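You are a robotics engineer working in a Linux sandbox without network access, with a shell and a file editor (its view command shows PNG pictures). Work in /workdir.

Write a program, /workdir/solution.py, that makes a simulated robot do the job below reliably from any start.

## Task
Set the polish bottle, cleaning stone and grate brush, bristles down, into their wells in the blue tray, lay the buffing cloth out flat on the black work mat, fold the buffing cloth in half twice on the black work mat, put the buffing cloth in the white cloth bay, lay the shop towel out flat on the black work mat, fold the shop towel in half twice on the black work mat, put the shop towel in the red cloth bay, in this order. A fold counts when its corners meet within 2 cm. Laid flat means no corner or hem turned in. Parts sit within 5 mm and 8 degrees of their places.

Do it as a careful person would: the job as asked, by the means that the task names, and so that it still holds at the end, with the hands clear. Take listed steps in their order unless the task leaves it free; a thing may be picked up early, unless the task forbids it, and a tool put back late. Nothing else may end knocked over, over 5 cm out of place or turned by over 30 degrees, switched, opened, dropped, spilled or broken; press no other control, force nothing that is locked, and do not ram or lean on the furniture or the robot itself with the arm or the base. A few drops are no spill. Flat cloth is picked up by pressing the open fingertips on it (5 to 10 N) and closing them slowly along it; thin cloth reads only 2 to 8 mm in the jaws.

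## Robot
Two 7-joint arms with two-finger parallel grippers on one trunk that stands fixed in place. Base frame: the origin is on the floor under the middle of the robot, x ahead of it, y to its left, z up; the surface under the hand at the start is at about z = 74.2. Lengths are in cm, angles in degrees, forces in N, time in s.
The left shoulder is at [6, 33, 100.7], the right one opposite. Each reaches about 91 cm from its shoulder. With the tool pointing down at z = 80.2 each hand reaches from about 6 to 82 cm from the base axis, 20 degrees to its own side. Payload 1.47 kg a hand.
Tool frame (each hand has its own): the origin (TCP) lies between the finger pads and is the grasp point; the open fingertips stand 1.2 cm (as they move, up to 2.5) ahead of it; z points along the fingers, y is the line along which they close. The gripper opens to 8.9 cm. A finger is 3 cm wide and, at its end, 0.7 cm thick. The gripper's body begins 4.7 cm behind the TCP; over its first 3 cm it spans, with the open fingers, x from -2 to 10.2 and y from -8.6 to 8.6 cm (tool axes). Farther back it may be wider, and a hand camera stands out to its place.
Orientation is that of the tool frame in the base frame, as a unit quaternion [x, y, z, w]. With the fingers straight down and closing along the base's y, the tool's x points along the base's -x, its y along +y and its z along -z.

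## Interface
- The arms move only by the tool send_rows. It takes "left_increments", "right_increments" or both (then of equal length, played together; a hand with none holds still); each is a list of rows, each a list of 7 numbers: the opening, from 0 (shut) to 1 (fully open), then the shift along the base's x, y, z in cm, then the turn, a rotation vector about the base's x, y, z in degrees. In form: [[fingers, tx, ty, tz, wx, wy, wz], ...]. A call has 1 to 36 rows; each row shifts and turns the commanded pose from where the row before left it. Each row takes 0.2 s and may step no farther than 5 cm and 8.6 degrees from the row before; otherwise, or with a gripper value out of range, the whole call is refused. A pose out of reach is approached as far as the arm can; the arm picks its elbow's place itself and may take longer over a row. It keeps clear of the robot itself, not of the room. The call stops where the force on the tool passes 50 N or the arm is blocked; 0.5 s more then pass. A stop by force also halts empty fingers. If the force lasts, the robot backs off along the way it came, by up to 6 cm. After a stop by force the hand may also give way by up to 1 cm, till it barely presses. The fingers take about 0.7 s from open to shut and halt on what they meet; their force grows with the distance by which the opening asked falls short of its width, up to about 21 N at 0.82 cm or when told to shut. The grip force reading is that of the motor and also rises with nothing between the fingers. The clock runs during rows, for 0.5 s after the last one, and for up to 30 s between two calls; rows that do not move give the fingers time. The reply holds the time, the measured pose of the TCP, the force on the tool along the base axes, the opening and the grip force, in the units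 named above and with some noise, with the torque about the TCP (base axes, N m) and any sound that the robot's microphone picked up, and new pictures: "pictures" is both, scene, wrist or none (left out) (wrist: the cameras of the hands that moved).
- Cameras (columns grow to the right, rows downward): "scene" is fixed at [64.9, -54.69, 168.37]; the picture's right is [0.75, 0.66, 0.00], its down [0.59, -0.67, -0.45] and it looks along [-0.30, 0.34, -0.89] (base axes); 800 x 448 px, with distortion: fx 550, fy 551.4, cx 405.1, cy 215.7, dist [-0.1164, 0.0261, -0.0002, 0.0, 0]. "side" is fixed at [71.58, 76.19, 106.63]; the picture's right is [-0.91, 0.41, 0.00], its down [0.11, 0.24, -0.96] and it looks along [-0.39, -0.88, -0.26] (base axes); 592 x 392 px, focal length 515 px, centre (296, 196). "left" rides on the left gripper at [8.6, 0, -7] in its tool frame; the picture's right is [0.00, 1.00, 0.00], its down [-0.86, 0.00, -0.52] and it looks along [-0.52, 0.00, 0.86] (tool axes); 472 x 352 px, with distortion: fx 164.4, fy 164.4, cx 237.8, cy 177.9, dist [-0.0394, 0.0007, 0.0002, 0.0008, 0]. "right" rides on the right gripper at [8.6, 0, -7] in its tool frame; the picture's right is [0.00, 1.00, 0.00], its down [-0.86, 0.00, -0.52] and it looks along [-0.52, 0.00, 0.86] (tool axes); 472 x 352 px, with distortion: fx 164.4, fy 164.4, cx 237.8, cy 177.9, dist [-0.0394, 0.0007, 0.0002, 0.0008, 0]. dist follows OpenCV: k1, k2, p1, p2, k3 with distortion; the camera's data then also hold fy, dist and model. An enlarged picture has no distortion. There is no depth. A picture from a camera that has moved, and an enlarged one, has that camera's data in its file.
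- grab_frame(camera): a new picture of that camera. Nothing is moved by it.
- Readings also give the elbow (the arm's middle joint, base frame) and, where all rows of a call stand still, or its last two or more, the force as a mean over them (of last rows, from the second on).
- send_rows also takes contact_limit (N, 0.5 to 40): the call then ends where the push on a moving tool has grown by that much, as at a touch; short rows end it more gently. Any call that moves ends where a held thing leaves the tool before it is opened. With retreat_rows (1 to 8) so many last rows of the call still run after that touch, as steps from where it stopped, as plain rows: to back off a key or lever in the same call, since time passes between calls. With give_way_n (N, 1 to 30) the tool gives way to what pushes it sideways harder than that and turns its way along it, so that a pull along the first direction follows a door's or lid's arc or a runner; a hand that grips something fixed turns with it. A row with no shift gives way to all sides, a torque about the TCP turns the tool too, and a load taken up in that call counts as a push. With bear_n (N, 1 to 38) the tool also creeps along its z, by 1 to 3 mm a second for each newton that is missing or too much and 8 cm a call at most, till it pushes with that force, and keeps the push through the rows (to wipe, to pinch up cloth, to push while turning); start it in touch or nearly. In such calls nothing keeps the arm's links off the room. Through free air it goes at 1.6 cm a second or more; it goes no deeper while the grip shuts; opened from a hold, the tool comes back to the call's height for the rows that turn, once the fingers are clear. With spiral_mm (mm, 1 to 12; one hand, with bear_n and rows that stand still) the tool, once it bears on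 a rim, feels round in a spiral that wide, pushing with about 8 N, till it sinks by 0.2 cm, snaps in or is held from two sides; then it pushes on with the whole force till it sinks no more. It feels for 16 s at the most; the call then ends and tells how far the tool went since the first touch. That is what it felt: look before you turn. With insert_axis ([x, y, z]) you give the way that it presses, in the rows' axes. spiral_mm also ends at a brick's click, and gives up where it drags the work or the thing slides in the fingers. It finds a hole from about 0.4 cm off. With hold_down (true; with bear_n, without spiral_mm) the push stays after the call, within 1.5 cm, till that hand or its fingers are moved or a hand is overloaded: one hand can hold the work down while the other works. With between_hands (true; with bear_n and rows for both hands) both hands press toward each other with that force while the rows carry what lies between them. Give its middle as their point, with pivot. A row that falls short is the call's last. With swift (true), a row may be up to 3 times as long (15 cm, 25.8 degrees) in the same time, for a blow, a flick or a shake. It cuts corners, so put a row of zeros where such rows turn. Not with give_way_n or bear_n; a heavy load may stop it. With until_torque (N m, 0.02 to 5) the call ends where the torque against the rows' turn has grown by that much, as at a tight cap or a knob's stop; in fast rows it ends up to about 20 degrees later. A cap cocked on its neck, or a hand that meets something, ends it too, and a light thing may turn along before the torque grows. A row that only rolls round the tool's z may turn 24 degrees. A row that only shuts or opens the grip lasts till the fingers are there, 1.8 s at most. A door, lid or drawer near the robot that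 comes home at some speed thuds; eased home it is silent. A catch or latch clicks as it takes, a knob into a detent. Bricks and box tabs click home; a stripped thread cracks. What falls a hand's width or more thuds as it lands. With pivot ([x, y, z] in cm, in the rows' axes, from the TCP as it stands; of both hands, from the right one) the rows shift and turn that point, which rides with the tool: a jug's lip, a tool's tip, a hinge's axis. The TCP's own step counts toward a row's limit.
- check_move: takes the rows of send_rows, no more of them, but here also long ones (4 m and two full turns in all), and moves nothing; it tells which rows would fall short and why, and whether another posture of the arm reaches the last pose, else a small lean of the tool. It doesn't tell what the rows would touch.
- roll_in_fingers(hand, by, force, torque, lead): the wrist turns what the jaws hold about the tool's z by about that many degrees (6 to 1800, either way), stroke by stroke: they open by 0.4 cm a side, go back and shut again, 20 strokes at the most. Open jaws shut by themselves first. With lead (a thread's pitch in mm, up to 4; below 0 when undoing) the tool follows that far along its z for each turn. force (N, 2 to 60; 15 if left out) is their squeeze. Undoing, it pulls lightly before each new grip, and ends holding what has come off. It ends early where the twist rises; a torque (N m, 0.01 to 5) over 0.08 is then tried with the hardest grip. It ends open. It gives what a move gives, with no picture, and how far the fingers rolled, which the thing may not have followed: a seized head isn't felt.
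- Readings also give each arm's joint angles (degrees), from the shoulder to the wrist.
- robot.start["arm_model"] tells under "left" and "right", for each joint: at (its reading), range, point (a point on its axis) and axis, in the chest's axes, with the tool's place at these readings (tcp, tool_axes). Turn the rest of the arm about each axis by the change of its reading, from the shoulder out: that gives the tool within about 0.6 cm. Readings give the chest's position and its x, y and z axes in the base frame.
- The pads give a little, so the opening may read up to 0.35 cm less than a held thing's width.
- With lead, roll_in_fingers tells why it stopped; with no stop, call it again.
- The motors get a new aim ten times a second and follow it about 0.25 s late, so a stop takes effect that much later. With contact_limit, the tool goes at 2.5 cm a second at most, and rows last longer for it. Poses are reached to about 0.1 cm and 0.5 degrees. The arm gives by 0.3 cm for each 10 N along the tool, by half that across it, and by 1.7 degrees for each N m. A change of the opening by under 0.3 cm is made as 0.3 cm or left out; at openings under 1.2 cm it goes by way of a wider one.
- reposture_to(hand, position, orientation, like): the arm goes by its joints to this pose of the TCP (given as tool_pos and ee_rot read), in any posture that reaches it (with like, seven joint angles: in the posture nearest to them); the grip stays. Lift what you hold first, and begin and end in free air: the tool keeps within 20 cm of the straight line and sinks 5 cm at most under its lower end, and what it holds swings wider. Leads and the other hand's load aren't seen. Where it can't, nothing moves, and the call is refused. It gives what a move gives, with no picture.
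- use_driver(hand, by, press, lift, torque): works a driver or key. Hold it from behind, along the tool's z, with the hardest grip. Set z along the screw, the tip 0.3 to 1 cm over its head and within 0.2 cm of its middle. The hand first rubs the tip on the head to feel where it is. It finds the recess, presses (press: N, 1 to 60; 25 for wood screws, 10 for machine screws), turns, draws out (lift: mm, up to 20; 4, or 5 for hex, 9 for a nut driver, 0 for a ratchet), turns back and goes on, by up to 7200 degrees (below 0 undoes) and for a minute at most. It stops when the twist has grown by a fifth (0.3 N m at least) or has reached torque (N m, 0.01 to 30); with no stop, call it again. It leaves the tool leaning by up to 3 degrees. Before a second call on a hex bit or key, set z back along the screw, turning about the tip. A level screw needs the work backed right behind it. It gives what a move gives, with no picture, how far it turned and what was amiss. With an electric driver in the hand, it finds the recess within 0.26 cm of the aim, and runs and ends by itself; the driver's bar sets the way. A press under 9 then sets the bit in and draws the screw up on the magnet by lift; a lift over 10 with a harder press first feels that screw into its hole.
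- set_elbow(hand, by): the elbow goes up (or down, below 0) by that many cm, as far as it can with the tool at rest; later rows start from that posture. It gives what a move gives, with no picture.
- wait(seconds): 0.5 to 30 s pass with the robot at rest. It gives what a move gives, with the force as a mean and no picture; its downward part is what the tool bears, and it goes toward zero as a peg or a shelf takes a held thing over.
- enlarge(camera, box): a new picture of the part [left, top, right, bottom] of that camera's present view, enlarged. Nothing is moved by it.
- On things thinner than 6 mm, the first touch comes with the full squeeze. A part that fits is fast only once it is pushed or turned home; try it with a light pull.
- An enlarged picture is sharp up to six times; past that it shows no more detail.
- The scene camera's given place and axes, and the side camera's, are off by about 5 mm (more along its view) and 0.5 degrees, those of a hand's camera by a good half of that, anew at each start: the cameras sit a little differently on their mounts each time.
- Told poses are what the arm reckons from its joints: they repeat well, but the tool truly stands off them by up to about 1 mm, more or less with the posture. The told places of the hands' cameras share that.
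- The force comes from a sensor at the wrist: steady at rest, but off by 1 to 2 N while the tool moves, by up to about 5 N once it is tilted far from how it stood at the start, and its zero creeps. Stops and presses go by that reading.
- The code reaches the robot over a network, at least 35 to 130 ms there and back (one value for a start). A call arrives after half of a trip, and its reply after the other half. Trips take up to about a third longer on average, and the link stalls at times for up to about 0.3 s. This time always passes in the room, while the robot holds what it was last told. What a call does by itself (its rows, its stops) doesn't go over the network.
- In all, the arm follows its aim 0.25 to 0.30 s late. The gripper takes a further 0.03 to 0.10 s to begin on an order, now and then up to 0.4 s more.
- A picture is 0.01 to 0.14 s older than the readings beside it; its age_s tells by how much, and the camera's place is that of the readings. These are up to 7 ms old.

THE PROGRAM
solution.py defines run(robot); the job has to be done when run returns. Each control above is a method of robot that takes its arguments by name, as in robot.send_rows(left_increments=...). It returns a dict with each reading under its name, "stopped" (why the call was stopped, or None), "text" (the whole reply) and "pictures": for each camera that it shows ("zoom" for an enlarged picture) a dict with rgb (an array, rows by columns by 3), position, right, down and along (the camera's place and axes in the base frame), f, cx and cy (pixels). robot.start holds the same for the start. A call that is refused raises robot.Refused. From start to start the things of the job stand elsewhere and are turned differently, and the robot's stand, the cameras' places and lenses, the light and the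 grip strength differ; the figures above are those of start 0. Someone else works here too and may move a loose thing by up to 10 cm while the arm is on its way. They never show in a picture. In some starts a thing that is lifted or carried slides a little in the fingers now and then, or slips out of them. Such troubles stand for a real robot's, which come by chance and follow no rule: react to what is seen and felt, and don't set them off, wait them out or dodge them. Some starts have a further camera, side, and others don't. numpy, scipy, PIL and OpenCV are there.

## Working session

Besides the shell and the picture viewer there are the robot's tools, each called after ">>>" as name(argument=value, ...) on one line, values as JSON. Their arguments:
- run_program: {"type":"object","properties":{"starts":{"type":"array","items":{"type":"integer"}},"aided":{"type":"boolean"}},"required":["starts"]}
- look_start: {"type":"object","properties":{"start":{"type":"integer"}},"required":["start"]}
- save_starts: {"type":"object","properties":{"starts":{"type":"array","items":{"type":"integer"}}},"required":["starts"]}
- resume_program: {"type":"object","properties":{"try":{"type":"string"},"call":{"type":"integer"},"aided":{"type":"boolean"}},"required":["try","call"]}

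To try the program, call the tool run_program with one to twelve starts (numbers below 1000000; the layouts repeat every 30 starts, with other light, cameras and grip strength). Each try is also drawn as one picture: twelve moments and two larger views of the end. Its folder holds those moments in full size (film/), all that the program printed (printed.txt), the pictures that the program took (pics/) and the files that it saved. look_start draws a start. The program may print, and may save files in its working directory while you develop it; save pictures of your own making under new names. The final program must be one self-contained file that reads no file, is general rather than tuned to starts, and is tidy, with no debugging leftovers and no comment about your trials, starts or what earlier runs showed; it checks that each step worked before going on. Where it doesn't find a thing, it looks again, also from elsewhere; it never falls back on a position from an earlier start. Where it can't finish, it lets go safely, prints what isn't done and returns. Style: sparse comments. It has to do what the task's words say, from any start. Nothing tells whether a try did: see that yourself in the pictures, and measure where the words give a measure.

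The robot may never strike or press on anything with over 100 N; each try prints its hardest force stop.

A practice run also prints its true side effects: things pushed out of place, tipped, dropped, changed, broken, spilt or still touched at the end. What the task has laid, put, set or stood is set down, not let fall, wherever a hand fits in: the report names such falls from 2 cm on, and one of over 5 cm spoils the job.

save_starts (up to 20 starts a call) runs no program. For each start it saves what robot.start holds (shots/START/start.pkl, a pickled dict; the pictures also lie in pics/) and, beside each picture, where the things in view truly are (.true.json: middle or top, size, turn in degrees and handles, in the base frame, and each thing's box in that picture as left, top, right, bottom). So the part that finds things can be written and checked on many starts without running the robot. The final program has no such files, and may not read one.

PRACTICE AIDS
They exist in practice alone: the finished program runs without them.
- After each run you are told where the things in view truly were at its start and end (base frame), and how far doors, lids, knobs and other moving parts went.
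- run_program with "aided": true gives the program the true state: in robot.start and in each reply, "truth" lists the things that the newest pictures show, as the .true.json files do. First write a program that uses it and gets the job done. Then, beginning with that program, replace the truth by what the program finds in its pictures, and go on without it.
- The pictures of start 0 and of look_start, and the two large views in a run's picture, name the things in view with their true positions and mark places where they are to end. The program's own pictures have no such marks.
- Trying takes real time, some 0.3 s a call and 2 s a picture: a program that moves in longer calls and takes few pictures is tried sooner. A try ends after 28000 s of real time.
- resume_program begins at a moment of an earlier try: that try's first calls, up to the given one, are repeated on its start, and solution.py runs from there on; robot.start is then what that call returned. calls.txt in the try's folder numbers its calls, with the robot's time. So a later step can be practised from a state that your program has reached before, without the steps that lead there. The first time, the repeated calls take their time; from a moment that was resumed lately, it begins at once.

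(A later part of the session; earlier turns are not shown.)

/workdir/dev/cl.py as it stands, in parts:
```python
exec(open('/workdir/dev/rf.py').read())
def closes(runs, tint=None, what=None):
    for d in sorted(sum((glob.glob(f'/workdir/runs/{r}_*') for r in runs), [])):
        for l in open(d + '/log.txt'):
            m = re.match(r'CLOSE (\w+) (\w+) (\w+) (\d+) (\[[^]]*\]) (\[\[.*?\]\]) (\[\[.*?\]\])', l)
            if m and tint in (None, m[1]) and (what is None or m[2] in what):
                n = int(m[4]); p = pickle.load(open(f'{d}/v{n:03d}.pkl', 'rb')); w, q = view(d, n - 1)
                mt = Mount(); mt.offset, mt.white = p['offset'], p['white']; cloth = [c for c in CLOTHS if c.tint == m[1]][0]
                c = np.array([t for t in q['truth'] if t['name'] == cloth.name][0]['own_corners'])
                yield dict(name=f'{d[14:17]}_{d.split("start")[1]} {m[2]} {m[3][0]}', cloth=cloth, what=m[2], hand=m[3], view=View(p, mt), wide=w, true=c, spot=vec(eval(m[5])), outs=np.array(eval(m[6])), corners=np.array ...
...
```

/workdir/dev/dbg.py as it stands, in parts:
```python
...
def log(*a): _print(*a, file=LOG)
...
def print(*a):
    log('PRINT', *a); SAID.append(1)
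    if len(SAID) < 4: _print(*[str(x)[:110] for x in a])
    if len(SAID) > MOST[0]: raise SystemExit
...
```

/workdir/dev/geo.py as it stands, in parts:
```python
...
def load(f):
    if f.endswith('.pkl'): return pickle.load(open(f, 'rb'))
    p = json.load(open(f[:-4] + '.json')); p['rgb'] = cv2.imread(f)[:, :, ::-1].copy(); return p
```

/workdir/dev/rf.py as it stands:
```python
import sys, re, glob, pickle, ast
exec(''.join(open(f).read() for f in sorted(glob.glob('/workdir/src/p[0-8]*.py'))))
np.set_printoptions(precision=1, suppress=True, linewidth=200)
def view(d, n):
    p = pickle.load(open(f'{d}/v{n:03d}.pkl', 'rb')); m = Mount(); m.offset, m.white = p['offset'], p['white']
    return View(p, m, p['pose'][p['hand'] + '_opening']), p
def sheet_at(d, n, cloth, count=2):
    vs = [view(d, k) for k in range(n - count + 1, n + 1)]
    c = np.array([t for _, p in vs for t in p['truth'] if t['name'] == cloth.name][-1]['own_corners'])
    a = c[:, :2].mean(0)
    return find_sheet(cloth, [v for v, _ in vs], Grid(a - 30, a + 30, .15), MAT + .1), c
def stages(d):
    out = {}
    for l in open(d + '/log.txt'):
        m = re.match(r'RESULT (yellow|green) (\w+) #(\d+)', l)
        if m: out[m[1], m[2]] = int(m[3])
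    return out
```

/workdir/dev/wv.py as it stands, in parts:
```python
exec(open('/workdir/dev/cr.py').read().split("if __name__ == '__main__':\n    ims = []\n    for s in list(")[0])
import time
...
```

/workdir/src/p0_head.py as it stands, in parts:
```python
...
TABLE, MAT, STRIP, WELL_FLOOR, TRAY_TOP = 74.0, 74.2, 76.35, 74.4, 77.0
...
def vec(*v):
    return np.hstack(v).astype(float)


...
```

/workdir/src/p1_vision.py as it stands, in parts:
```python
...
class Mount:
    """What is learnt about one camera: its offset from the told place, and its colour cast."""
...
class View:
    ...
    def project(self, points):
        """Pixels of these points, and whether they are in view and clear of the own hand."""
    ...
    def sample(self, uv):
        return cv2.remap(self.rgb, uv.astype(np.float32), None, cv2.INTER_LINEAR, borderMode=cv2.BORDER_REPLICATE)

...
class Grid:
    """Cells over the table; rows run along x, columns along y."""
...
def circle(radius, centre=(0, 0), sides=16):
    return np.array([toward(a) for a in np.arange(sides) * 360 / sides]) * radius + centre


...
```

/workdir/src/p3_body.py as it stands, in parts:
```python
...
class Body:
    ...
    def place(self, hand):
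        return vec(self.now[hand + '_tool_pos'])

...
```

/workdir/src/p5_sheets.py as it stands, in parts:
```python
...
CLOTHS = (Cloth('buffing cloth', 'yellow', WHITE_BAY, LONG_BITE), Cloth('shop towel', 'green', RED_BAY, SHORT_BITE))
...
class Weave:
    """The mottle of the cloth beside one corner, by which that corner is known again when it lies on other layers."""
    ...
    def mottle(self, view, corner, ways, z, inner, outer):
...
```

View /workdir/view/m.png

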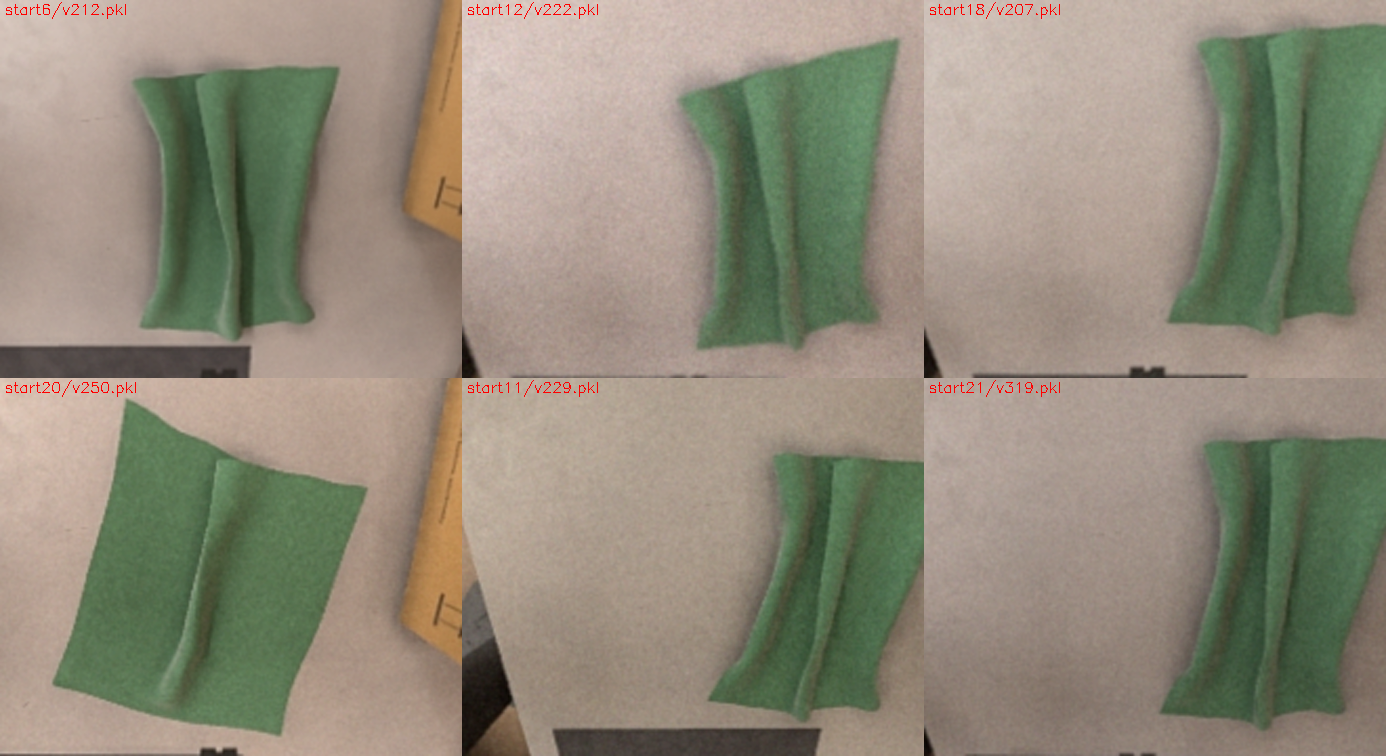

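```bash
cd /workdir; cat > dev/wv2.py <<'E'
exec(open('/workdir/dev/rf.py').read())
def closeups(d):
    out = []
    for l in open(d + '/log.txt'):
        if l.startswith('CLOSE2'):
            w = l.split(' ', 5); rest = ast.literal_eval(w[5].replace('] [[', '], [[')); out.append((w[1], w[2], w[3], int(w[4]), vec(rest[0]), np.array(rest[1])))
    return out
def cv(d, n):
    p = pickle.load(open(f'{d}/v{n:03d}.pkl', 'rb')); m = Mount(); m.offset, m.white = p['offset'], p['white']
    return View(p, m), p
if __name__ == '__main__':
  for s in (2, 5, 7):
    d = f'/workdir/runs/098_start{s}'; C = closeups(d)
    for cloth in CLOTHS:
        flats = [c for c in C if c[0] == cloth.tint and c[1] == 'flat'][-3:]; f1 = [c for c in C if c[0] == cloth.tint and c[1] == 'fold1'][0]
        w = Weave.__new__(Weave); w.cloth = cloth
        scene = w.mottle(cv(d, f1[3])[0], f1[4], f1[5], MAT + .3, -11, 1)
        res = []
        for k, c in enumerate(flats):
            T = w.mottle(cv(d, c[3])[0], c[4], c[5], MAT + .1, -8, -4)
            for sym in range(8):
                t = np.ascontiguousarray(np.rot90(T.T if sym & 4 else T, sym & 3)); best = (0,)
                for a in (-6, -3, 0, 3, 6):
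                    M = cv2.getRotationMatrix2D((39.5, 39.5), a, 1); tt = cv2.warpAffine(t, M, t.shape)
                    m = cv2.matchTemplate(scene, tt, cv2.TM_CCORR) / (tt ** 2).sum(); best = max(best, (float(m.max()), a, tuple(np.round(np.array(np.unravel_index(m.argmax(), m.shape)) * .05 - 11, 1).tolist())))
                res.append((round(best[0], 2), k, sym) + best[1:])
        print(s, cloth.tint, sorted(res)[::-1][:3])
E
python3 dev/wv2.py
```

```text
2 yellow [(0.29, 2, 7, -3, (-5.2, -3.8)), (0.29, 0, 2, 0, (-7.0, -6.4)), (0.28, 2, 3, 6, (-6.8, -4.8))]
2 green [(0.33, 2, 7, -3, (-4.6, -4.4)), (0.31, 2, 5, -3, (-4.8, -7.0)), (0.31, 2, 0, 3, (-9.1, -5.8))]
5 yellow [(0.27, 2, 7, 3, (-7.2, -5.8)), (0.25, 0, 5, 6, (-8.0, -7.2)), (0.25, 0, 0, -3, (-5.4, -7.6))]
5 green [(0.26, 2, 3, -6, (-7.6, -6.0)), (0.25, 1, 1, 3, (-6.6, -7.0)), (0.23, 2, 5, -6, (-7.8, -6.4))]
7 yellow [(0.28, 0, 6, 3, (-8.0, -7.1)), (0.26, 2, 1, 3, (-7.1, -5.6)), (0.25, 0, 5, 3, (-6.8, -6.5))]
7 green [(0.23, 2, 7, -6, (-6.0, -5.6)), (0.23, 1, 0, -3, (-5.4, -6.6)), (0.22, 2, 3, -6, (-7.4, -6.6))]
```

```bash
cd /workdir; cat > dev/cu.py <<'E'
__name__ = 'x'; exec(open('/workdir/dev/wv2.py').read())
run, tint, stage = sys.argv[1:4]; cloth = [c for c in CLOTHS if c.tint == tint][0]; ims = []
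for d in sorted(glob.glob(f'/workdir/runs/{run}_*'), key=lambda d: int(d.split('start')[1])):
    C = [c for c in closeups(d) if c[0] == tint and c[1] == stage][:int(sys.argv[4])]
    for c in C:
        v, p = cv(d, c[3]); g = Grid((-6, -6), (2.4, 2.4), .033)
        uv, seen = v.project(np.dstack([c[4] + g.xy @ c[5], np.full(g.shape, MAT + .5)])); rgb = v.sample(uv)
        L = np.log(rgb.mean(-1)); m = np.median(L[:150, :150]); im = cv2.cvtColor(np.uint8(np.clip(128 + (L - m) * 300, 0, 255)), cv2.COLOR_GRAY2BGR)
        T = np.array([t for t in p['truth'] if t['name'] == cloth.name][-1]['own_corners'])
        for k, t in enumerate(T):
            q = v.place + (t - v.place) * (MAT + .5 - v.place[2]) / (t[2] - v.place[2]); a = (np.linalg.solve(c[5].T, q[:2] - c[4]) + 6) / .033
            cv2.circle(im, (int(a[1]), int(a[0])), 3, [(255, 0, 0), (0, 0, 255), (0, 200, 0), (0, 220, 220)][k], 1)
        cv2.putText(im, d.split('start')[1] + c[2][0], (4, 14), 0, .5, (0, 0, 255), 1); ims.append(im)
ims = ims[:24]; ims += [ims[0] * 0] * (-len(ims) % 6)
cv2.imwrite('/workdir/view/m.png', np.vstack([np.hstack(ims[i:i + 6]) for i in range(0, len(ims), 6)]))
E
python3 dev/cu.py 098 green fold1 2
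```

```text
(no output)
```

View /workdir/view/m.png

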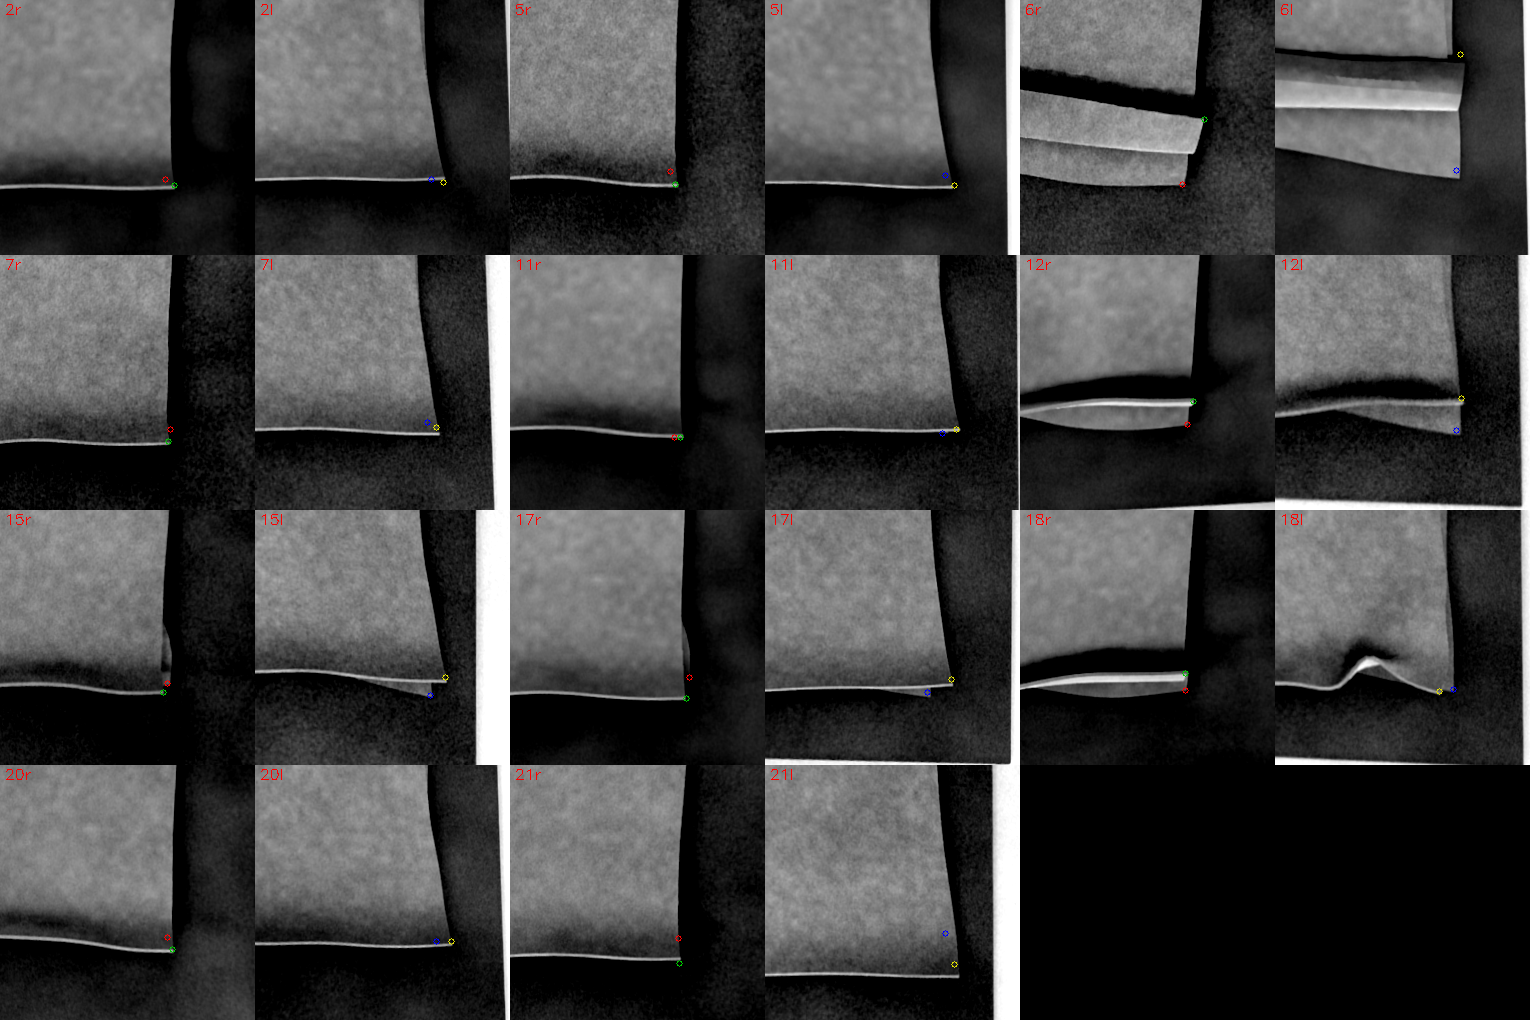

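```bash
cd /workdir; python3 dev/cu.py 098 green fold2 1; cp view/m.png view/a.png; python3 dev/cu.py 098 yellow fold2 1; cp view/m.png view/b.png; python3 dev/cu.py 098 yellow bay 1; cp view/m.png view/c.png; python3 dev/cu.py 098 green bay 1; python3 - <<'E'
import cv2, numpy as np
cv2.imwrite('/workdir/view/a.png', np.vstack([cv2.imread(f'/workdir/view/{k}.png') for k in 'ab']))
cv2.imwrite('/workdir/view/c.png', np.vstack([cv2.imread(f'/workdir/view/{k}.png') for k in 'mc']))
E
```

```text
(no output)
```

View /workdir/view/a.png

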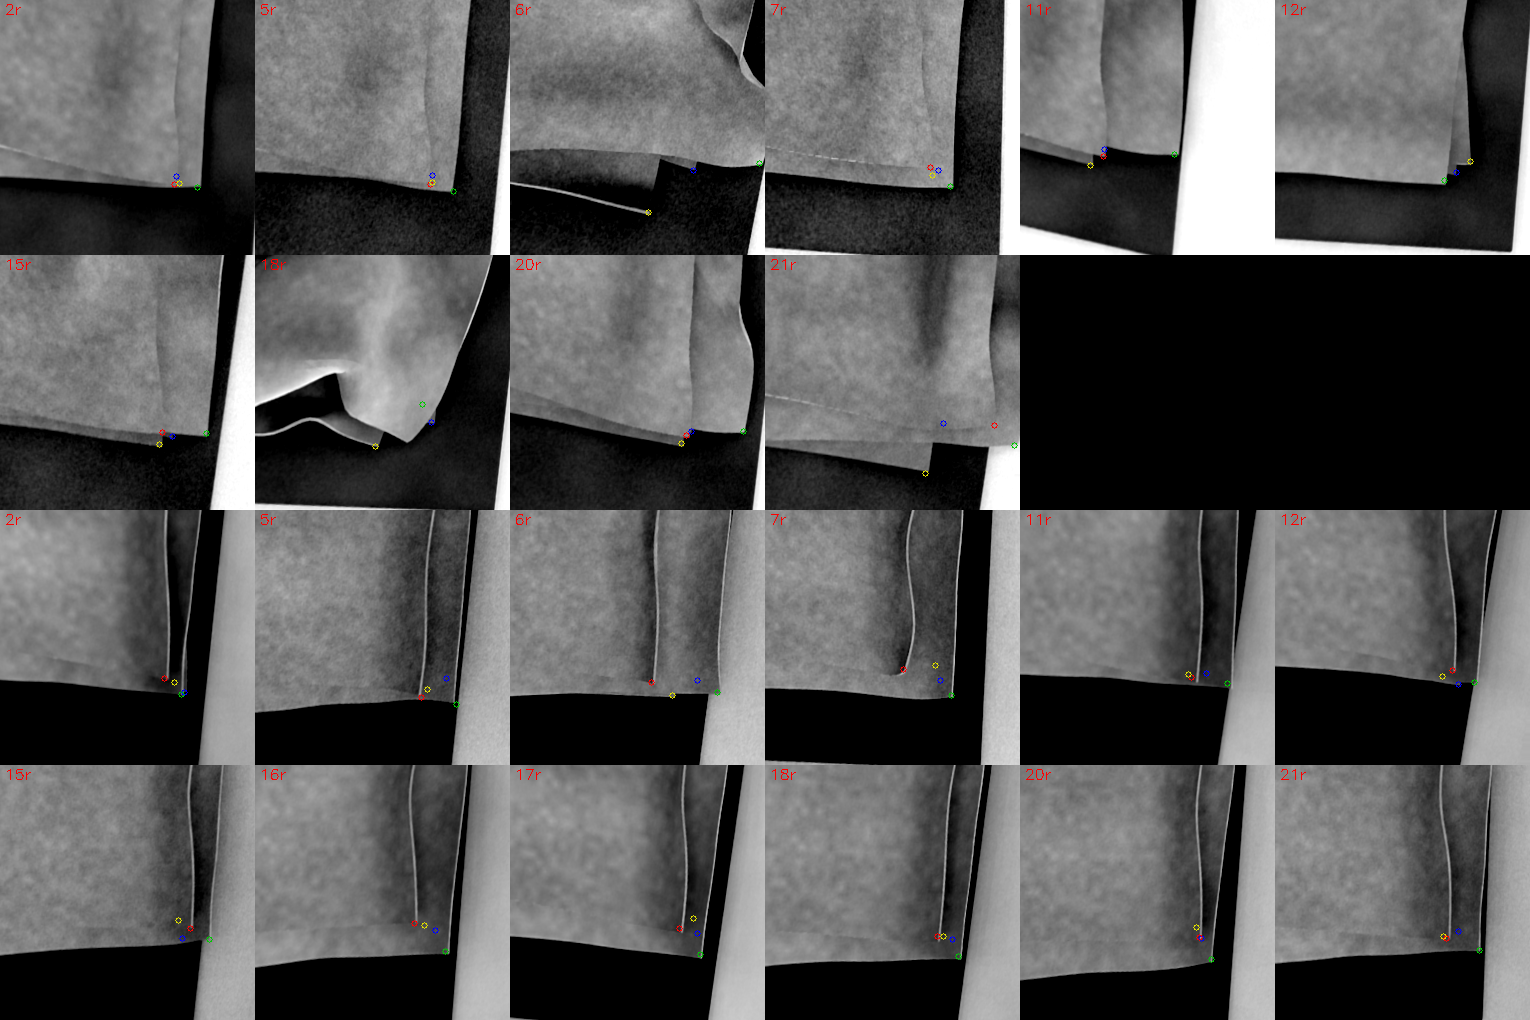

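View /workdir/view/c.png

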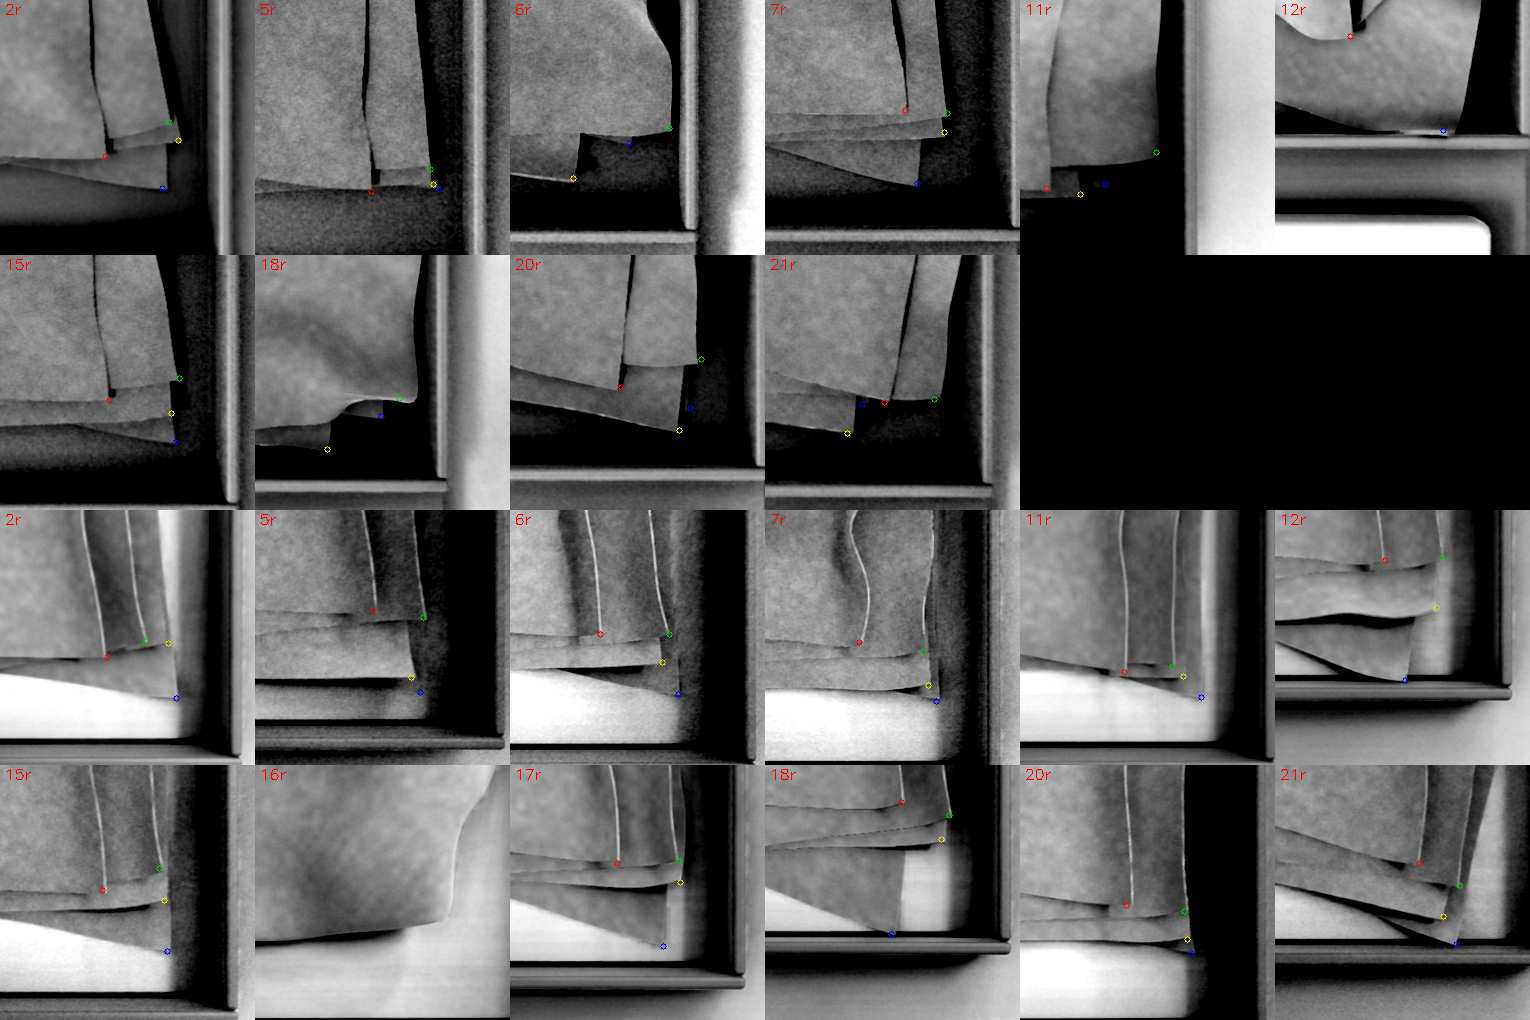

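```bash
cd /workdir; python3 dev/tb.py 098 yellow v,fold2,scooped,over,bay,square | cut -c1-230;  python3 dev/tb.py 098 green v,fold2,scooped,over,bay,square | cut -c1-230 | grep -v "1[5-9]\.[0-9]"; grep -h "RESULT yellow over" runs/098_*/log.txt | cut -c1-130
```

```text
 2 0,6.5 fol(-5,-8,14|0,-2,10|-3,-4)1.7 sco(-4,-13,13|0,-3,10|-2,-3)1.9 ove(-9,19,28|-15,16,13|-18,2)3.5 bay(-14,-23,12|-19,-11,12|-18,-3)2.9 squ(-6,-9,10|-14,-1,10|-16,0)1.7
 5 1.1,6.5 fol(3,-9,16|7,3,10|3,-6)1.9 sco(5,-11,14|7,4,10|3,-6)1.8 ove(-19,24,25|-17,15,7|-10,11)4.0 bay(-27,-19,13|-25,-3,12|-6,-7)3.5 squ(-1,-3,14|-3,12,12|1,-1)1.7
 6 0,5.4 fol(-1,-16,16|2,6,11|5,-8)2.3 sco(-1,-22,17|2,0,13|5,-7)2.8 ove(-16,28,31|-14,21,9|-11,15)4.5 bay(-20,-29,15|-20,-7,13|-11,-8)3.8 squ(-6,-4,15|-9,10,12|-6,-2)1.8
 7 1.1,5.4 fol(-4,-13,15|4,3,9|-5,-2)2.0 sco(-2,-15,14|3,2,10|-6,1)2.1 ove(-18,30,30|-14,25,8|-12,12)4.6 bay(-20,-25,12|-17,-5,9|-6,-3)3.4 squ(-6,-3,14|-10,8,9|-2,-1)1.6
11 0,4.4 fol(1,-6,15|2,6,12|1,-6)1.6 sco(2,-13,15|2,1,13|0,-5)2.0 ove(-4,38,31|-5,17,11|-8,9)4.9 bay(-9,-25,12|-11,-10,13|-7,-6)2.9 squ(-7,-3,12|-9,0,12|-7,-1)1.5
12 1.1,4.4 fol(-5,-4,13|-2,4,10|-2,-6)1.4 sco(-4,-10,13|-4,6,10|-3,-5)1.7 ove(-45,18,7|-45,13,-13|-28,5)4.9 bay(-38,-6,1|-39,12,-1|-23,10)4.1 squ(-6,3,15|-23,17,10|-11,13)3.0 squ(-7,5,16|-22,20,10|-11,13)3.1 squ(-7,5,18|-21,20,11|
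15 0,6.5 fol(-4,1,13|0,8,8|-6,-2)1.4 sco(-5,-8,12|-3,2,9|-7,-2)1.5 ove(-3,53,19|-8,47,2|-4,31)5.6 bay(-20,-22,13|-27,-4,12|-17,-2)3.2 squ(-2,2,13|-11,12,15|-11,8)2.2
16 1.1,6.5 fol(-5,-8,13|6,3,9|-2,-4)1.6 sco(-5,-15,13|6,2,9|-2,-3)2.1 fol(43,-1,12|22,-2,16|9,3)4.5 sco(55,2,13|45,-11,11|21,-1)5.7 ove(32,19,164|30,-3,145|1,17)16.8 bay(36,-152,14|47,-142,0|17,-139)15.7 bay(36,-152,14|47,-142,0|1
17 0,5.4 fol(-2,-7,15|6,1,10|-5,-2)1.7 sco(-2,-12,15|5,1,12|-5,-1)1.9 ove(-25,19,15|-24,14,-5|-25,3)3.5 bay(-27,-15,15|-28,4,15|-21,5)3.4 squ(-2,-1,16|-5,16,15|-13,13)2.2
18 1.1,5.4 fol(-2,-6,15|5,2,9|-1,-3)1.6 sco(-2,-6,14|3,5,10|-2,-2)1.5 ove(-37,13,-2|-36,7,-21|-35,-1)4.2 bay(-42,3,13|-38,18,14|-31,16)4.4 squ(0,10,13|0,24,12|-10,23)2.7
20 0,4.4 fol(-2,-2,14|6,3,9|-4,-2)1.4 sco(-1,-11,15|5,4,10|-4,-1)1.9 ove(-22,28,29|-17,24,9|-8,16)4.6 bay(-16,-24,11|-14,-5,9|-5,-3)3.1 squ(-8,2,12|-9,8,9|-4,-1)1.5
21 1.1,4.4 fol(1,-5,14|6,6,10|1,-5)1.5 sco(6,-9,12|7,6,10|0,-1)1.6 ove(-21,46,20|-13,43,5|-6,21)5.4 bay(-26,-12,3|-19,1,1|-9,-4)2.9 squ(-6,-17,7|-15,2,3|-6,-4)2.1 squ(-8,-10,6|-15,6,2|-6,-2)1.8 squ(-6,-12,7|-14,6,4|-6,-2)2.0
 2 0,6.5 fol(2,-1,6|3,7,3|2,1)0.9 sco(1,-10,6|2,5,3|2,1)1.5 ove(-5,31,26|-15,20,4|-12,21)4.1 bay(-11,-19,6|-22,2,4|-16,5)2.5 squ(-6,-2,4|-19,11,3|-14,11)2.2
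 5 1.1,6.5 fol(2,-1,6|4,7,3|2,0)0.9 sco(3,-15,6|-1,3,3|0,2)1.9 ove(12,24,26|2,16,6|7,15)3.7 bay(0,-22,7|-7,-3,5|-2,-2)2.3 squ(-8,-1,13|-12,7,1|-6,2)1.5
 7 1.1,5.4 fol(-1,-3,5|5,4,1|2,-2)1.0 sco(6,-18,4|3,0,3|2,-1)1.9 ove(-14,33,9|-16,25,-7|-12,23)3.7 bay(-24,-5,7|-23,9,4|-17,8)2.5 squ(2,3,5|-1,17,1|-4,16)1.7
11 0,4.4 fol(2,0,4|-4,23,0|6,-4)2.9 sco(3,-12,4|-5,22,0|5,-3)3.5 ove(-1,27,23|-11,10,-14|1,17)4.2 bay(1,-21,4|-11,12,10|3,-10)3.6 squ(5,6,22|-5,6,7|11,-5)2.3 squ(-5,8,28|-12,6,8|9,-3)3.0
15 0,6.5 fol(-1,-4,5|-3,11,0|3,-4)1.6 sco(-1,-16,11|-4,4,7|0,-13)2.1 ove(-9,32,29|-12,14,6|-7,18)4.4 bay(-14,-22,6|-21,1,3|-10,-2)2.7 squ(-4,-2,8|-13,12,0|-8,3)1.8
16 1.1,6.5
17 0,5.4
20 0,4.4 fol(1,-2,4|-3,17,0|4,-3)2.1 sco(8,-18,4|-3,7,2|3,1)2.7 ove(-12,18,23|-16,7,-3|3,11)3.2 bay(-7,-23,5|-16,3,6|7,-4)2.8 squ(5,-3,4|-7,14,1|8,0)2.1
21 1.1,4.4 fol(-2,16,5|4,25,-2|17,-4)3.2 sco(6,16,5|4,27,-2|17,-2)3.2 ove(-1,20,-4|-8,18,-24|7,18)3.1 bay(-1,6,7|-2,24,0|9,-6)3.3 squ(4,18,9|1,29,0|11,-4)3.5 squ(5,17,9|1,29,0|12,-3)3.4 squ(5,18,8|1,29,0|12,-3)3.4
RESULT yellow over #209 c0 [47.9,-42.5,88.5] rel [[-3.8,0.4,3.1],[-1.7,0.5,1.1],[-0.9,0.8,0.8]] max 4.9 xy 3.8
RESULT yellow over #189 c0 [41.6,-45.3,90.3] rel [[-1.8,4.5,0.7],[-1.3,4.5,-1.3],[-0.5,2.8,-1.2]] max 4.9 xy 4.8
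RESULT yellow over #190 c0 [43.9,-41.5,88.9] rel [[-5.3,0.3,1.9],[-4.7,0.8,0.2],[-3.1,0.4,0.1]] max 5.6 xy 5.3
RESULT yellow over #241 c0 [44.5,-28.4,87.1] rel [[-1.9,-3.2,16.4],[0.3,-3.0,14.5],[-1.7,-0.1,15.1]] max 16.8 xy 3.7
RESULT yellow over #191 c0 [42.1,-53.8,89.6] rel [[-1.9,2.5,1.5],[-1.4,2.4,-0.5],[-0.3,2.5,-0.9]] max 3.5 xy 3.1
RESULT yellow over #189 c0 [42.1,-44.3,90.4] rel [[-1.3,3.7,-0.2],[-0.7,3.6,-2.1],[0.1,3.5,-1.9]] max 4.2 xy 3.9
RESULT yellow over #197 c0 [40.3,-37.2,88.3] rel [[-1.9,0.9,2.8],[-1.6,1.5,1.3],[-0.2,1.8,0.4]] max 3.5 xy 2.2
RESULT yellow over #232 c0 [39.2,-51.9,88.5] rel [[-2.8,2.2,2.9],[-2.4,1.7,0.9],[-1.6,0.8,0.6]] max 4.6 xy 3.6
RESULT yellow over #286 c0 [44.3,-43.9,89.7] rel [[-4.6,2.1,2.0],[-4.3,1.3,0.5],[-2.1,0.6,0.7]] max 5.4 xy 5.1
RESULT yellow over #220 c0 [40.2,-47.8,88.4] rel [[-2.4,1.9,2.5],[-1.5,1.7,0.7],[-1.1,1.0,0.8]] max 4.0 xy 3.1
RESULT yellow over #192 c0 [41.0,-52.6,88.6] rel [[-2.8,1.6,3.1],[-2.1,1.4,0.9],[-1.5,1.1,0.9]] max 4.5 xy 3.2
RESULT yellow over #193 c0 [42.6,-51.8,88.4] rel [[-3.0,1.8,3.0],[-2.5,1.4,0.8],[-1.2,1.2,0.2]] max 4.6 xy 3.5
```

```bash
cd /workdir; awk '/^put_away/{f++} f==1{print substr($0,1,250)} /PRINT/&&f{exit}' runs/098_start16/log.txt | grep -v "true\|RESULT\|TAG\|zoom\|look\|^ ->" | sed 's/F\[[^]]*\] //g; s/gf [0-9.]* //g' | head -32; echo; awk '/^put_away/{f++} f==1{print substr($0,1,250)} /RESULT yellow bay/&&f{exit}' runs/098_start6/log.txt | grep  " r \[" | sed 's/F\[[^]]*\] //g; s/gf [0-9.]* //g' | head -32
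```

```text
put_away (buffing cloth [area 189 corners [[26.4, 1.4], [42.1, 1.0], [41.7, 16.0], [27.7, 14.3]] sides [15.79 15.05 14.16 12.95] gaps [0.78 0.94 2.21 0.24]])
   #191 t318.8 send  l [42.03 37.92 98.03] op 2.36 ey 39 j7 4 J[25, -24, -29, 136, -13] 
aim (buffing cloth [area 189 corners [[26.4, 1.4], [42.1, 1.0], [41.7, 16.0], [27.7, 14.3]] sides [15.79 15.05 14.16 12.95] gaps [0.78 0.94 2.21 0.24]] )
   #192 t321.6 send  r [33.9   2.44 85.97] op 0.0 ey -27 j7 -127 J[56, 5, -4, 130, 0] 
   #194 t326.0 send  r [33.75  1.07 77.86] op 4.52 ey -37 j7 -145 J[153, -33, -117, 154, -6] 
   #195 t329.0 send  l [34.17 15.08 85.94] op 2.36 ey 33 j7 117 J[21, -17, 12, 153, 5] 
   #196 t330.8 send  l [34.14 10.69 77.62] op 0.0 ey 30 j7 96 J[29, 1, 9, 156, 32] 
   #197 t332.4 send {'bear_n': 3, 'hold_down': True} l [34.23 11.7  77.15] op 0.0 ey 30 j7 93 J[28, 1, 8, 157, 34] 
scoop ([[33.77  1.25] yaw -2])
   #199 t336.5 send  r [33.84  2.11 77.1 ] op 1.27 ey -36 j7 -145 J[159, -34, -121, 152, -5] 
   #200 t337.8 send  r [33.83  1.85 76.86] op 0.29 ey -36 j7 -145 J[158, -35, -121, 153, -6] 
   #202 t340.1 send  l [34.55 26.75 92.64] op 0.0 ey 35 j7 99 J[10, -34, 2, 154, 2] 
   #204 t343.0 send  l [42.05 37.9  98.05] op 0.0 ey 38 j7 2 J[22, -24, -26, 136, -11] 
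   #205 t347.2 send  r [ 34.08  11.75 104.03] op 0.29 ey -29 j7 -98 J[175, -33, -97, 91, -33] 
   #206 t351.0 send  r [ 34.12  11.8  104.05] op 0.29 ey -29 j7 29 J[175, -32, -98, 91, -32] 
REPOSTURE reposture_to was refused: it found no way there; nothing moved
   #208 t354.4 send  r [ 38.09 -19.56 104.14] op 0.25 ey -51 j7 96 J[88, -44, -47, 128, -31] 14 (right hand): the arm was blocked (forearm on something o the right forearm leant on something, up to 27 N
PRINT buffing cloth: stopped in row 14 (right hand): the arm was blocked (forearm on something outside); the commanded pose is now the measured one

   #170 t284.9 send  r [33.59 -7.05 86.04] op 0.0 ey -32 j7 -139 J[32, -8, 11, 145, 2] 
   #172 t287.7 send  r [33.58 -8.56 77.85] op 4.49 ey -45 j7 -175 J[121, -34, -99, 163, 12] 
   #178 t298.7 send  r [33.6  -7.48 77.06] op 1.24 ey -45 j7 -160 J[127, -36, -108, 162, -8] 
   #179 t300.1 send  r [33.59 -7.88 76.89] op 0.43 ey -45 j7 -161 J[126, -36, -108, 162, -8] 
   #180 t300.8 send  r [33.6  -7.89 76.89] op 0.43 ey -45 j7 -161 J[126, -36, -108, 162, -8] 
   #181 t302.2 send  r [33.62 -7.95 76.9 ] op 0.72 ey -45 j7 -161 J[126, -36, -108, 162, -8] 
   #182 t303.2 send  r [33.61 -7.91 76.95] op 0.36 ey -45 j7 -161 J[126, -36, -108, 163, -8] 
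   #187 t312.7 send  r [ 33.5    2.07 104.01] op 0.29 ey -34 j7 -121 J[112, -12, -55, 112, -10] 
   #188 t316.6 send  r [ 33.49   2.06 103.96] op 0.29 ey -33 j7 7 J[96, -9, -42, 112, -6] 
   #189 t318.3 repo {'hand': 'right', 'position': [33.49, 2.06, 103.96], 'orientation': [0.907, 0.421, -0.002, 0.002], 'like': [51.900558176280434, np.float64(-6.4310635782873735), 0, 111.8, 0, 75.1, 7.0]} r [ 33.54   2.1  103.89] o
   #190 t322.5 send  r [ 39.98 -46.39 104.15] op 0.29 ey -35 j7 77 J[3, -24, -20, 126, -9] 
   #191 t323.7 repo {'hand': 'right', 'position': [39.98, -46.39, 104.15], 'orientation': [-0.707, 0.707, -0.003, -0.003], 'like': [-21.50718420347735, np.float64(-22.53826205027302), 0, 126.5, 0, 76.2, 76.7]} r [ 39.94 -46.38 104.16] F[0.0, 0.1, -0.
   #193 t331.0 send  r [ 37.76 -46.36  77.77] op 0.32 ey -37 j7 76 J[-16, 18, -2, 128, -7] 
   #194 t333.6 send  r [ 39.14 -46.38  92.02] op 2.35 ey -32 j7 70 J[-17, -19, -5, 144, -2] 
   #195 t334.5 send  r [ 34.06 -40.36  93.94] op 2.35 ey -30 j7 75 J[-15, -35, 0, 153, 0] 
```

```bash
cd /workdir; awk '/^second_fold \(shop/{f++} f==2{print substr($0,1,290)} /PRINT/&&f==2{n++; if(n==2) exit}' runs/098_start17/log.txt | grep -v "true\|RESULT\|TAG\|zoom\|look\|^ ->" | sed 's/F\[[^]]*\] //g; s/gf [0-9.]* //g' | head -32; cat dev/mock.py | head -70
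```

```text
second_fold (shop towel [area 392 corners [[34.7, -24.6], [49.3, -25.4], [48.7, 3.1], [34.7, 3.4]] sides [14.64 28.57 13.93 28.  ] gaps [0.46 0.43 0.39 0.37]])
aim (shop towel [area 392 corners [[34.7, -24.6], [49.3, -25.4], [48.7, 3.1], [34.7, 3.4]] sides [14.64 28.57 13.93 28.  ] gaps [0.46 0.43 0.39 0.37]] )
   #311 t553.1 send  r [ 36.98 -25.13  86.05] op 1.8 ey -38 j7 -152 J[36, -21, -22, 156, -11] 
pinch ({right:[[ 37.06 -24.33] yaw -5]})
   #313 t554.6 send  r [ 37.05 -24.32  77.54] op 2.99 ey -33 j7 -162 J[42, -4, -28, 160, 2] 
   #314 t555.9 send  r [ 37.1  -24.23  76.99] op 2.99 ey -33 j7 -164 J[42, -3, -28, 160, 4] 
   #315 t559.0 send {'bear_n': 6} r [ 37.28 -23.29  76.84] op 0.43 ey -32 j7 -172 J[44, -2, -28, 160, 14] 
   #316 t560.6 send  r [ 37.18 -23.21  76.86] op 0.32 ey -32 j7 -172 J[44, -2, -28, 160, 14] 
   #317 t561.7 send  r [ 37.19 -23.2   76.89] op 0.25 ey -32 j7 -171 J[44, -2, -28, 160, 14] 
   #320 t564.1 send  r [ 36.47 -23.24  77.26] op 0.25 ey -33 j7 -114 J[22, -5, -12, 167, -51] 
aim (shop towel [area 392 corners [[34.7, -24.6], [49.3, -25.4], [48.7, 3.1], [34.7, 3.4]] sides [14.64 28.57 13.93 28.  ] gaps [0.46 0.43 0.39 0.37]]  4)
   #321 t567.5 send  l [ 47.68 -24.    86.02] op 2.41 ey 12 j7 54 J[46, 61, 19, 43, -17] 
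   #322 t569.1 repo {'hand': 'left', 'position': [47.68, -24.0, 86.02], 'orientation': [0.999, -0.046, -0.001, -0.001], 'like': [-53.82468065534564, np.float64(57.47747795141867), 0, 43.0, 0, 78.1, 54.3]} l [ 47.74 -23.91  85.99] op 2.41 ey 13 j7 63 J[35, 70, 57, 4
pinch ({left:[[ 47.54 -25.27] yaw 175]})
   #324 t571.3 send  l [ 47.56 -24.4   77.45] op 4.64 ey 12 j7 63 J[38, 76, 53, 40, -53] 
   #325 t572.6 send  l [ 47.64 -24.31  76.83] op 4.64 ey 12 j7 64 J[38, 77, 52, 39, -53] 
   #326 t575.8 send {'bear_n': 6} l [ 47.82 -22.66  76.83] op 0.72 ey 12 j7 64 J[37, 75, 51, 42, -53] 
   #327 t576.9 send  l [ 47.83 -22.6   76.86] op 0.72 ey 12 j7 64 J[38, 76, 50, 41, -53] 
   #328 t578.0 send  l [ 47.84 -22.6   76.85] op 0.29 ey 12 j7 64 J[37, 76, 51, 41, -53] 
   #329 t579.1 send  l [ 48.13 -21.92  78.17] op 0.29 ey 10 j7 55 J[42, 81, 50, 23, -45] r [ 36.68 -22.26  80.25] op 0.25 ey -35 j7 -131 J[32, -13, -16, 166, -29]  left hand out of reach, approached as far as the arm can: row 2 (row 2: t
PRINT shop towel: a hand fell short of its place
lay_down ()
   #330 t581.1 send  l [ 48.22 -21.87  79.68] op 1.76 ey 10 j7 54 J[43, 80, 49, 21, -44] r [ 35.94 -22.2   83.22] op 1.8 ey -38 j7 -134 J[34, -22, -16, 166, -25]  left hand out of reach, approached as far as the arm can: row 4 (row 4: the ar
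PRINT While letting go: a hand fell short of its place
"""Runs the cloth steps against a kinematic stand-in, to catch coding errors."""
import os, sys, pickle, copy
os.makedirs('/tmp/mock', exist_ok=True); os.chdir('/tmp/mock')
exec(open('/workdir/solution.py').read())
D = '/workdir/runs/097_start13'
def pic(n): return pickle.load(open(f'{D}/v{n:03d}.pkl', 'rb'))
class Mock:
    class Refused(Exception): pass
    def __init__(s):
        p = pic(129); s.start = s.r = dict(p['pose'], truth=p['truth']); s.n = 129; s.rows = 0
    def send_rows(s, **k):
        r = s.r = dict(s.r, stopped=None, text='')
        for h in HANDS:
            rows = k.get(h + '_increments', []); assert len(rows) <= 36
            for row in rows:
                assert 0 <= row[0] <= 1 and norm(row[1:4]) <= 5 and norm(row[4:]) <= 8.6, row
                old = Body.yaw(B, h) if False else None
                r[h + '_tool_pos'] = (vec(r[h + '_tool_pos']) + row[1:4]).tolist()
                r[h + '_ee_rot'] = (Rotation.from_rotvec(row[4:], degrees=True) * Rotation.from_quat(r[h + '_ee_rot'])).as_quat().tolist()
                j = list(r[h + '_joint angles']); j[6] += SIDE[h] * row[6]; j[2] = j[4] = 0; r[h + '_joint angles'] = j
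                r[h + '_opening'] = max(row[0] * FULL_WIDTH, .3); r[h + '_gripper_force'] = 20
        return r
    def reposture_to(s, **k): return s.r
    def grab_frame(s, camera): p = pic(130 if camera == 'right' else 129); return dict(pictures={camera: p}, truth=p['truth'])
    def enlarge(s, camera, box): return s.grab_frame(camera)
b = Folder(Spy(Mock())); BENCH[0] = b
S = eval([l for l in open(D + '/log.txt') if l.startswith('STATE')][0].split(' ', 2)[2]); b.seated = list(PARTS)
b.tray, b.mat = (Pose(S[k][0], turn(0, 0, S[k][1])) for k in ('tray', 'mat'))
for h, (o, w) in S['mounts'].items(): b.mounts[h].offset, b.mounts[h].white = vec(o), np.float32(w)
b.last_seen = b.work_spot(); sheet = b.inspect(CLOTHS[0]); b.shows = lambda *a: False; _aim = b.aim; b.aim = lambda c, s, g, play=0: _aim(c, s, g, 99)
for cloth in CLOTHS:
    CL[0] = cloth; b.see = lambda *a: sheet
    b.first_fold(cloth, sheet); _print(b.true_up(cloth, sheet)); b.second_fold(cloth, sheet); b.put_away(cloth, sheet)
    ways = b.tray.axes[:2, 1::-1].T * np.sign(cloth.bay[0]); _print(b.square_up(cloth, b.in_tray(cloth.bay)[:2] + 7 * ways.sum(0), ways))
    b.iron(sheet); b.spread(cloth, sheet); b.fetch(sheet); b.lay_down()
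_print('calls', CALLS)
```

```bash
cd /workdir; grep -l "leant" runs/09[678]_*/log.txt; grep -h "leant" runs/09[678]_*/log.txt | sed 's/F\[[^]]*\] //g; s/gf [0-9.]* //g' | cut -c1-220 | head; python3 - <<'E'
import pickle
s=pickle.load(open('/workdir/shots/0/start.pkl','rb'))
m=s['arm_model']['right']
print(m.keys() if hasattr(m,'keys') else type(m))
for j in m['joints']: print(j)
print({k:v for k,v in m.items() if k!='joints'})
E
cat dev/ey.py | head -40; for s in 2 5 6 7 11 12 15 16 17 18 20 21; do awk -v s=$s '/^scoop/{f=1} f&&/ r \[/{print s, $0; exit}' runs/098_start$s/log.txt | sed 's/F\[[^]]*\] //g; s/gf [0-9.]* //g' | cut -c1-110; done
```

```text
runs/096_start1/log.txt
runs/097_start26/log.txt
runs/098_start16/log.txt
   #159 t292.1 send  r [ 26.86 -34.47 100.73] op 0.23 ey -47 j7 111 J[37, -52, -27, 144, -18] 11 (right hand): the arm was blocked (forearm on something o the right forearm leant on something, up to 45 N
   #207 t391.2 send  r [ 24.58 -36.75  90.86] op 0.0 ey -48 j7 112 J[28, -75, -35, 169, -34] 5 (right hand): the arm was blocked (forearm on something ou the right forearm leant on something, up to 26 N
   #208 t392.3 send  r [ 24.58 -36.68  91.38] op 0.0 ey -48 j7 112 J[28, -75, -34, 168, -33] 2 (right hand): the arm was blocked; the commanded pose is n the right forearm leant on something, up to 34 N
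   #209 t394.1 send  r [ 24.42 -36.76  91.75] op 0.0 ey -47 j7 109 J[26, -74, -32, 168, -30] 3 (right hand): the arm was blocked (forearm on something ou the right forearm leant on something, up to 44 N
   #208 t354.4 send  r [ 38.09 -19.56 104.14] op 0.25 ey -51 j7 96 J[88, -44, -47, 128, -31] 14 (right hand): the arm was blocked (forearm on something o the right forearm leant on something, up to 27 N
   #209 t358.2 send  r [41.53 -3.94 78.5 ] op 0.25 ey -34 j7 110 J[161, -29, -122, 129, -39]  the right forearm leant on something, up to 21 N
dict_keys(['at', 'range', 'point', 'axis', 'slides', 'tcp', 'tool_axes'])
import sys, re
for d in sys.argv[1:]:
    t = open(d + '/log.txt').read(); m = re.search(r'^tray <\[ *(\S+) +(\S+)', t, re.M)
    if not m: continue
    wall = float(m.group(2)) - 28
    rows = sorted((float(re.search(r' r \[.*? ey (\S+)', l).group(1)) - wall, l) for l in t.split('\n') if re.search(r' r \[.*? ey ', l))
    print(d[5:], 'wall', round(wall), *[f'| {a:.0f} {l.split()[0]} {re.search(r" r (\[.*?\])", l).group(1)} j7 {re.search(r" r .*? j7 (\S+)", l).group(1)}' for a, l in rows[:2]])
2    #184 t313.9 send  r [40.33  7.44 77.07] op 1.16 ey -33 j7 -154 J[-11, 40, 53, 134, 1] 
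5    #206 t350.5 send  r [34.37 -2.63 77.08] op 1.33 ey -41 j7 -146 J[143, -36, -116, 156, -17] 
6    #178 t298.7 send  r [33.6  -7.48 77.06] op 1.24 ey -45 j7 -160 J[127, -36, -108, 162, -8] 
7    #176 t293.6 send  r [40.02 -8.78 77.09] op 1.33 ey -47 j7 -148 J[127, -41, -115, 152, -26] 
11    #199 t340.6 send  r [44.88  2.37 77.06] op 1.04 ey -36 j7 -154 J[-19, 40, 53, 135, 0] 
12    #180 t311.4 send  r [40.18  2.53 77.1 ] op 1.28 ey -36 j7 -146 J[-20, 37, 55, 143, -6] 
15    #178 t297.3 send  r [40.    2.47 77.02] op 1.2 ey -37 j7 -140 J[-23, 40, 55, 142, -18] 
16    #199 t336.5 send  r [33.84  2.11 77.1 ] op 1.27 ey -36 j7 -145 J[159, -34, -121, 152, -5] 
17    #177 t318.7 send  r [40.32 -7.77 77.08] op 1.3 ey -46 j7 -149 J[131, -40, -116, 151, -22] 
18    #180 t301.5 send  r [40.87  2.48 77.05] op 1.23 ey -37 j7 -147 J[-22, 40, 56, 140, -10] 
20    #219 t371.6 send  r [32.38 -7.92 77.17] op 1.18 ey -44 j7 -163 J[125, -34, -104, 166, -1] 
21    #274 t472.7 send  r [39.    2.44 77.06] op 1.33 ey -37 j7 -145 J[-22, 38, 56, 143, -11] Traceback (most recent call last):
  File "<stdin>", line 5, in <module>
KeyError: 'joints'
```

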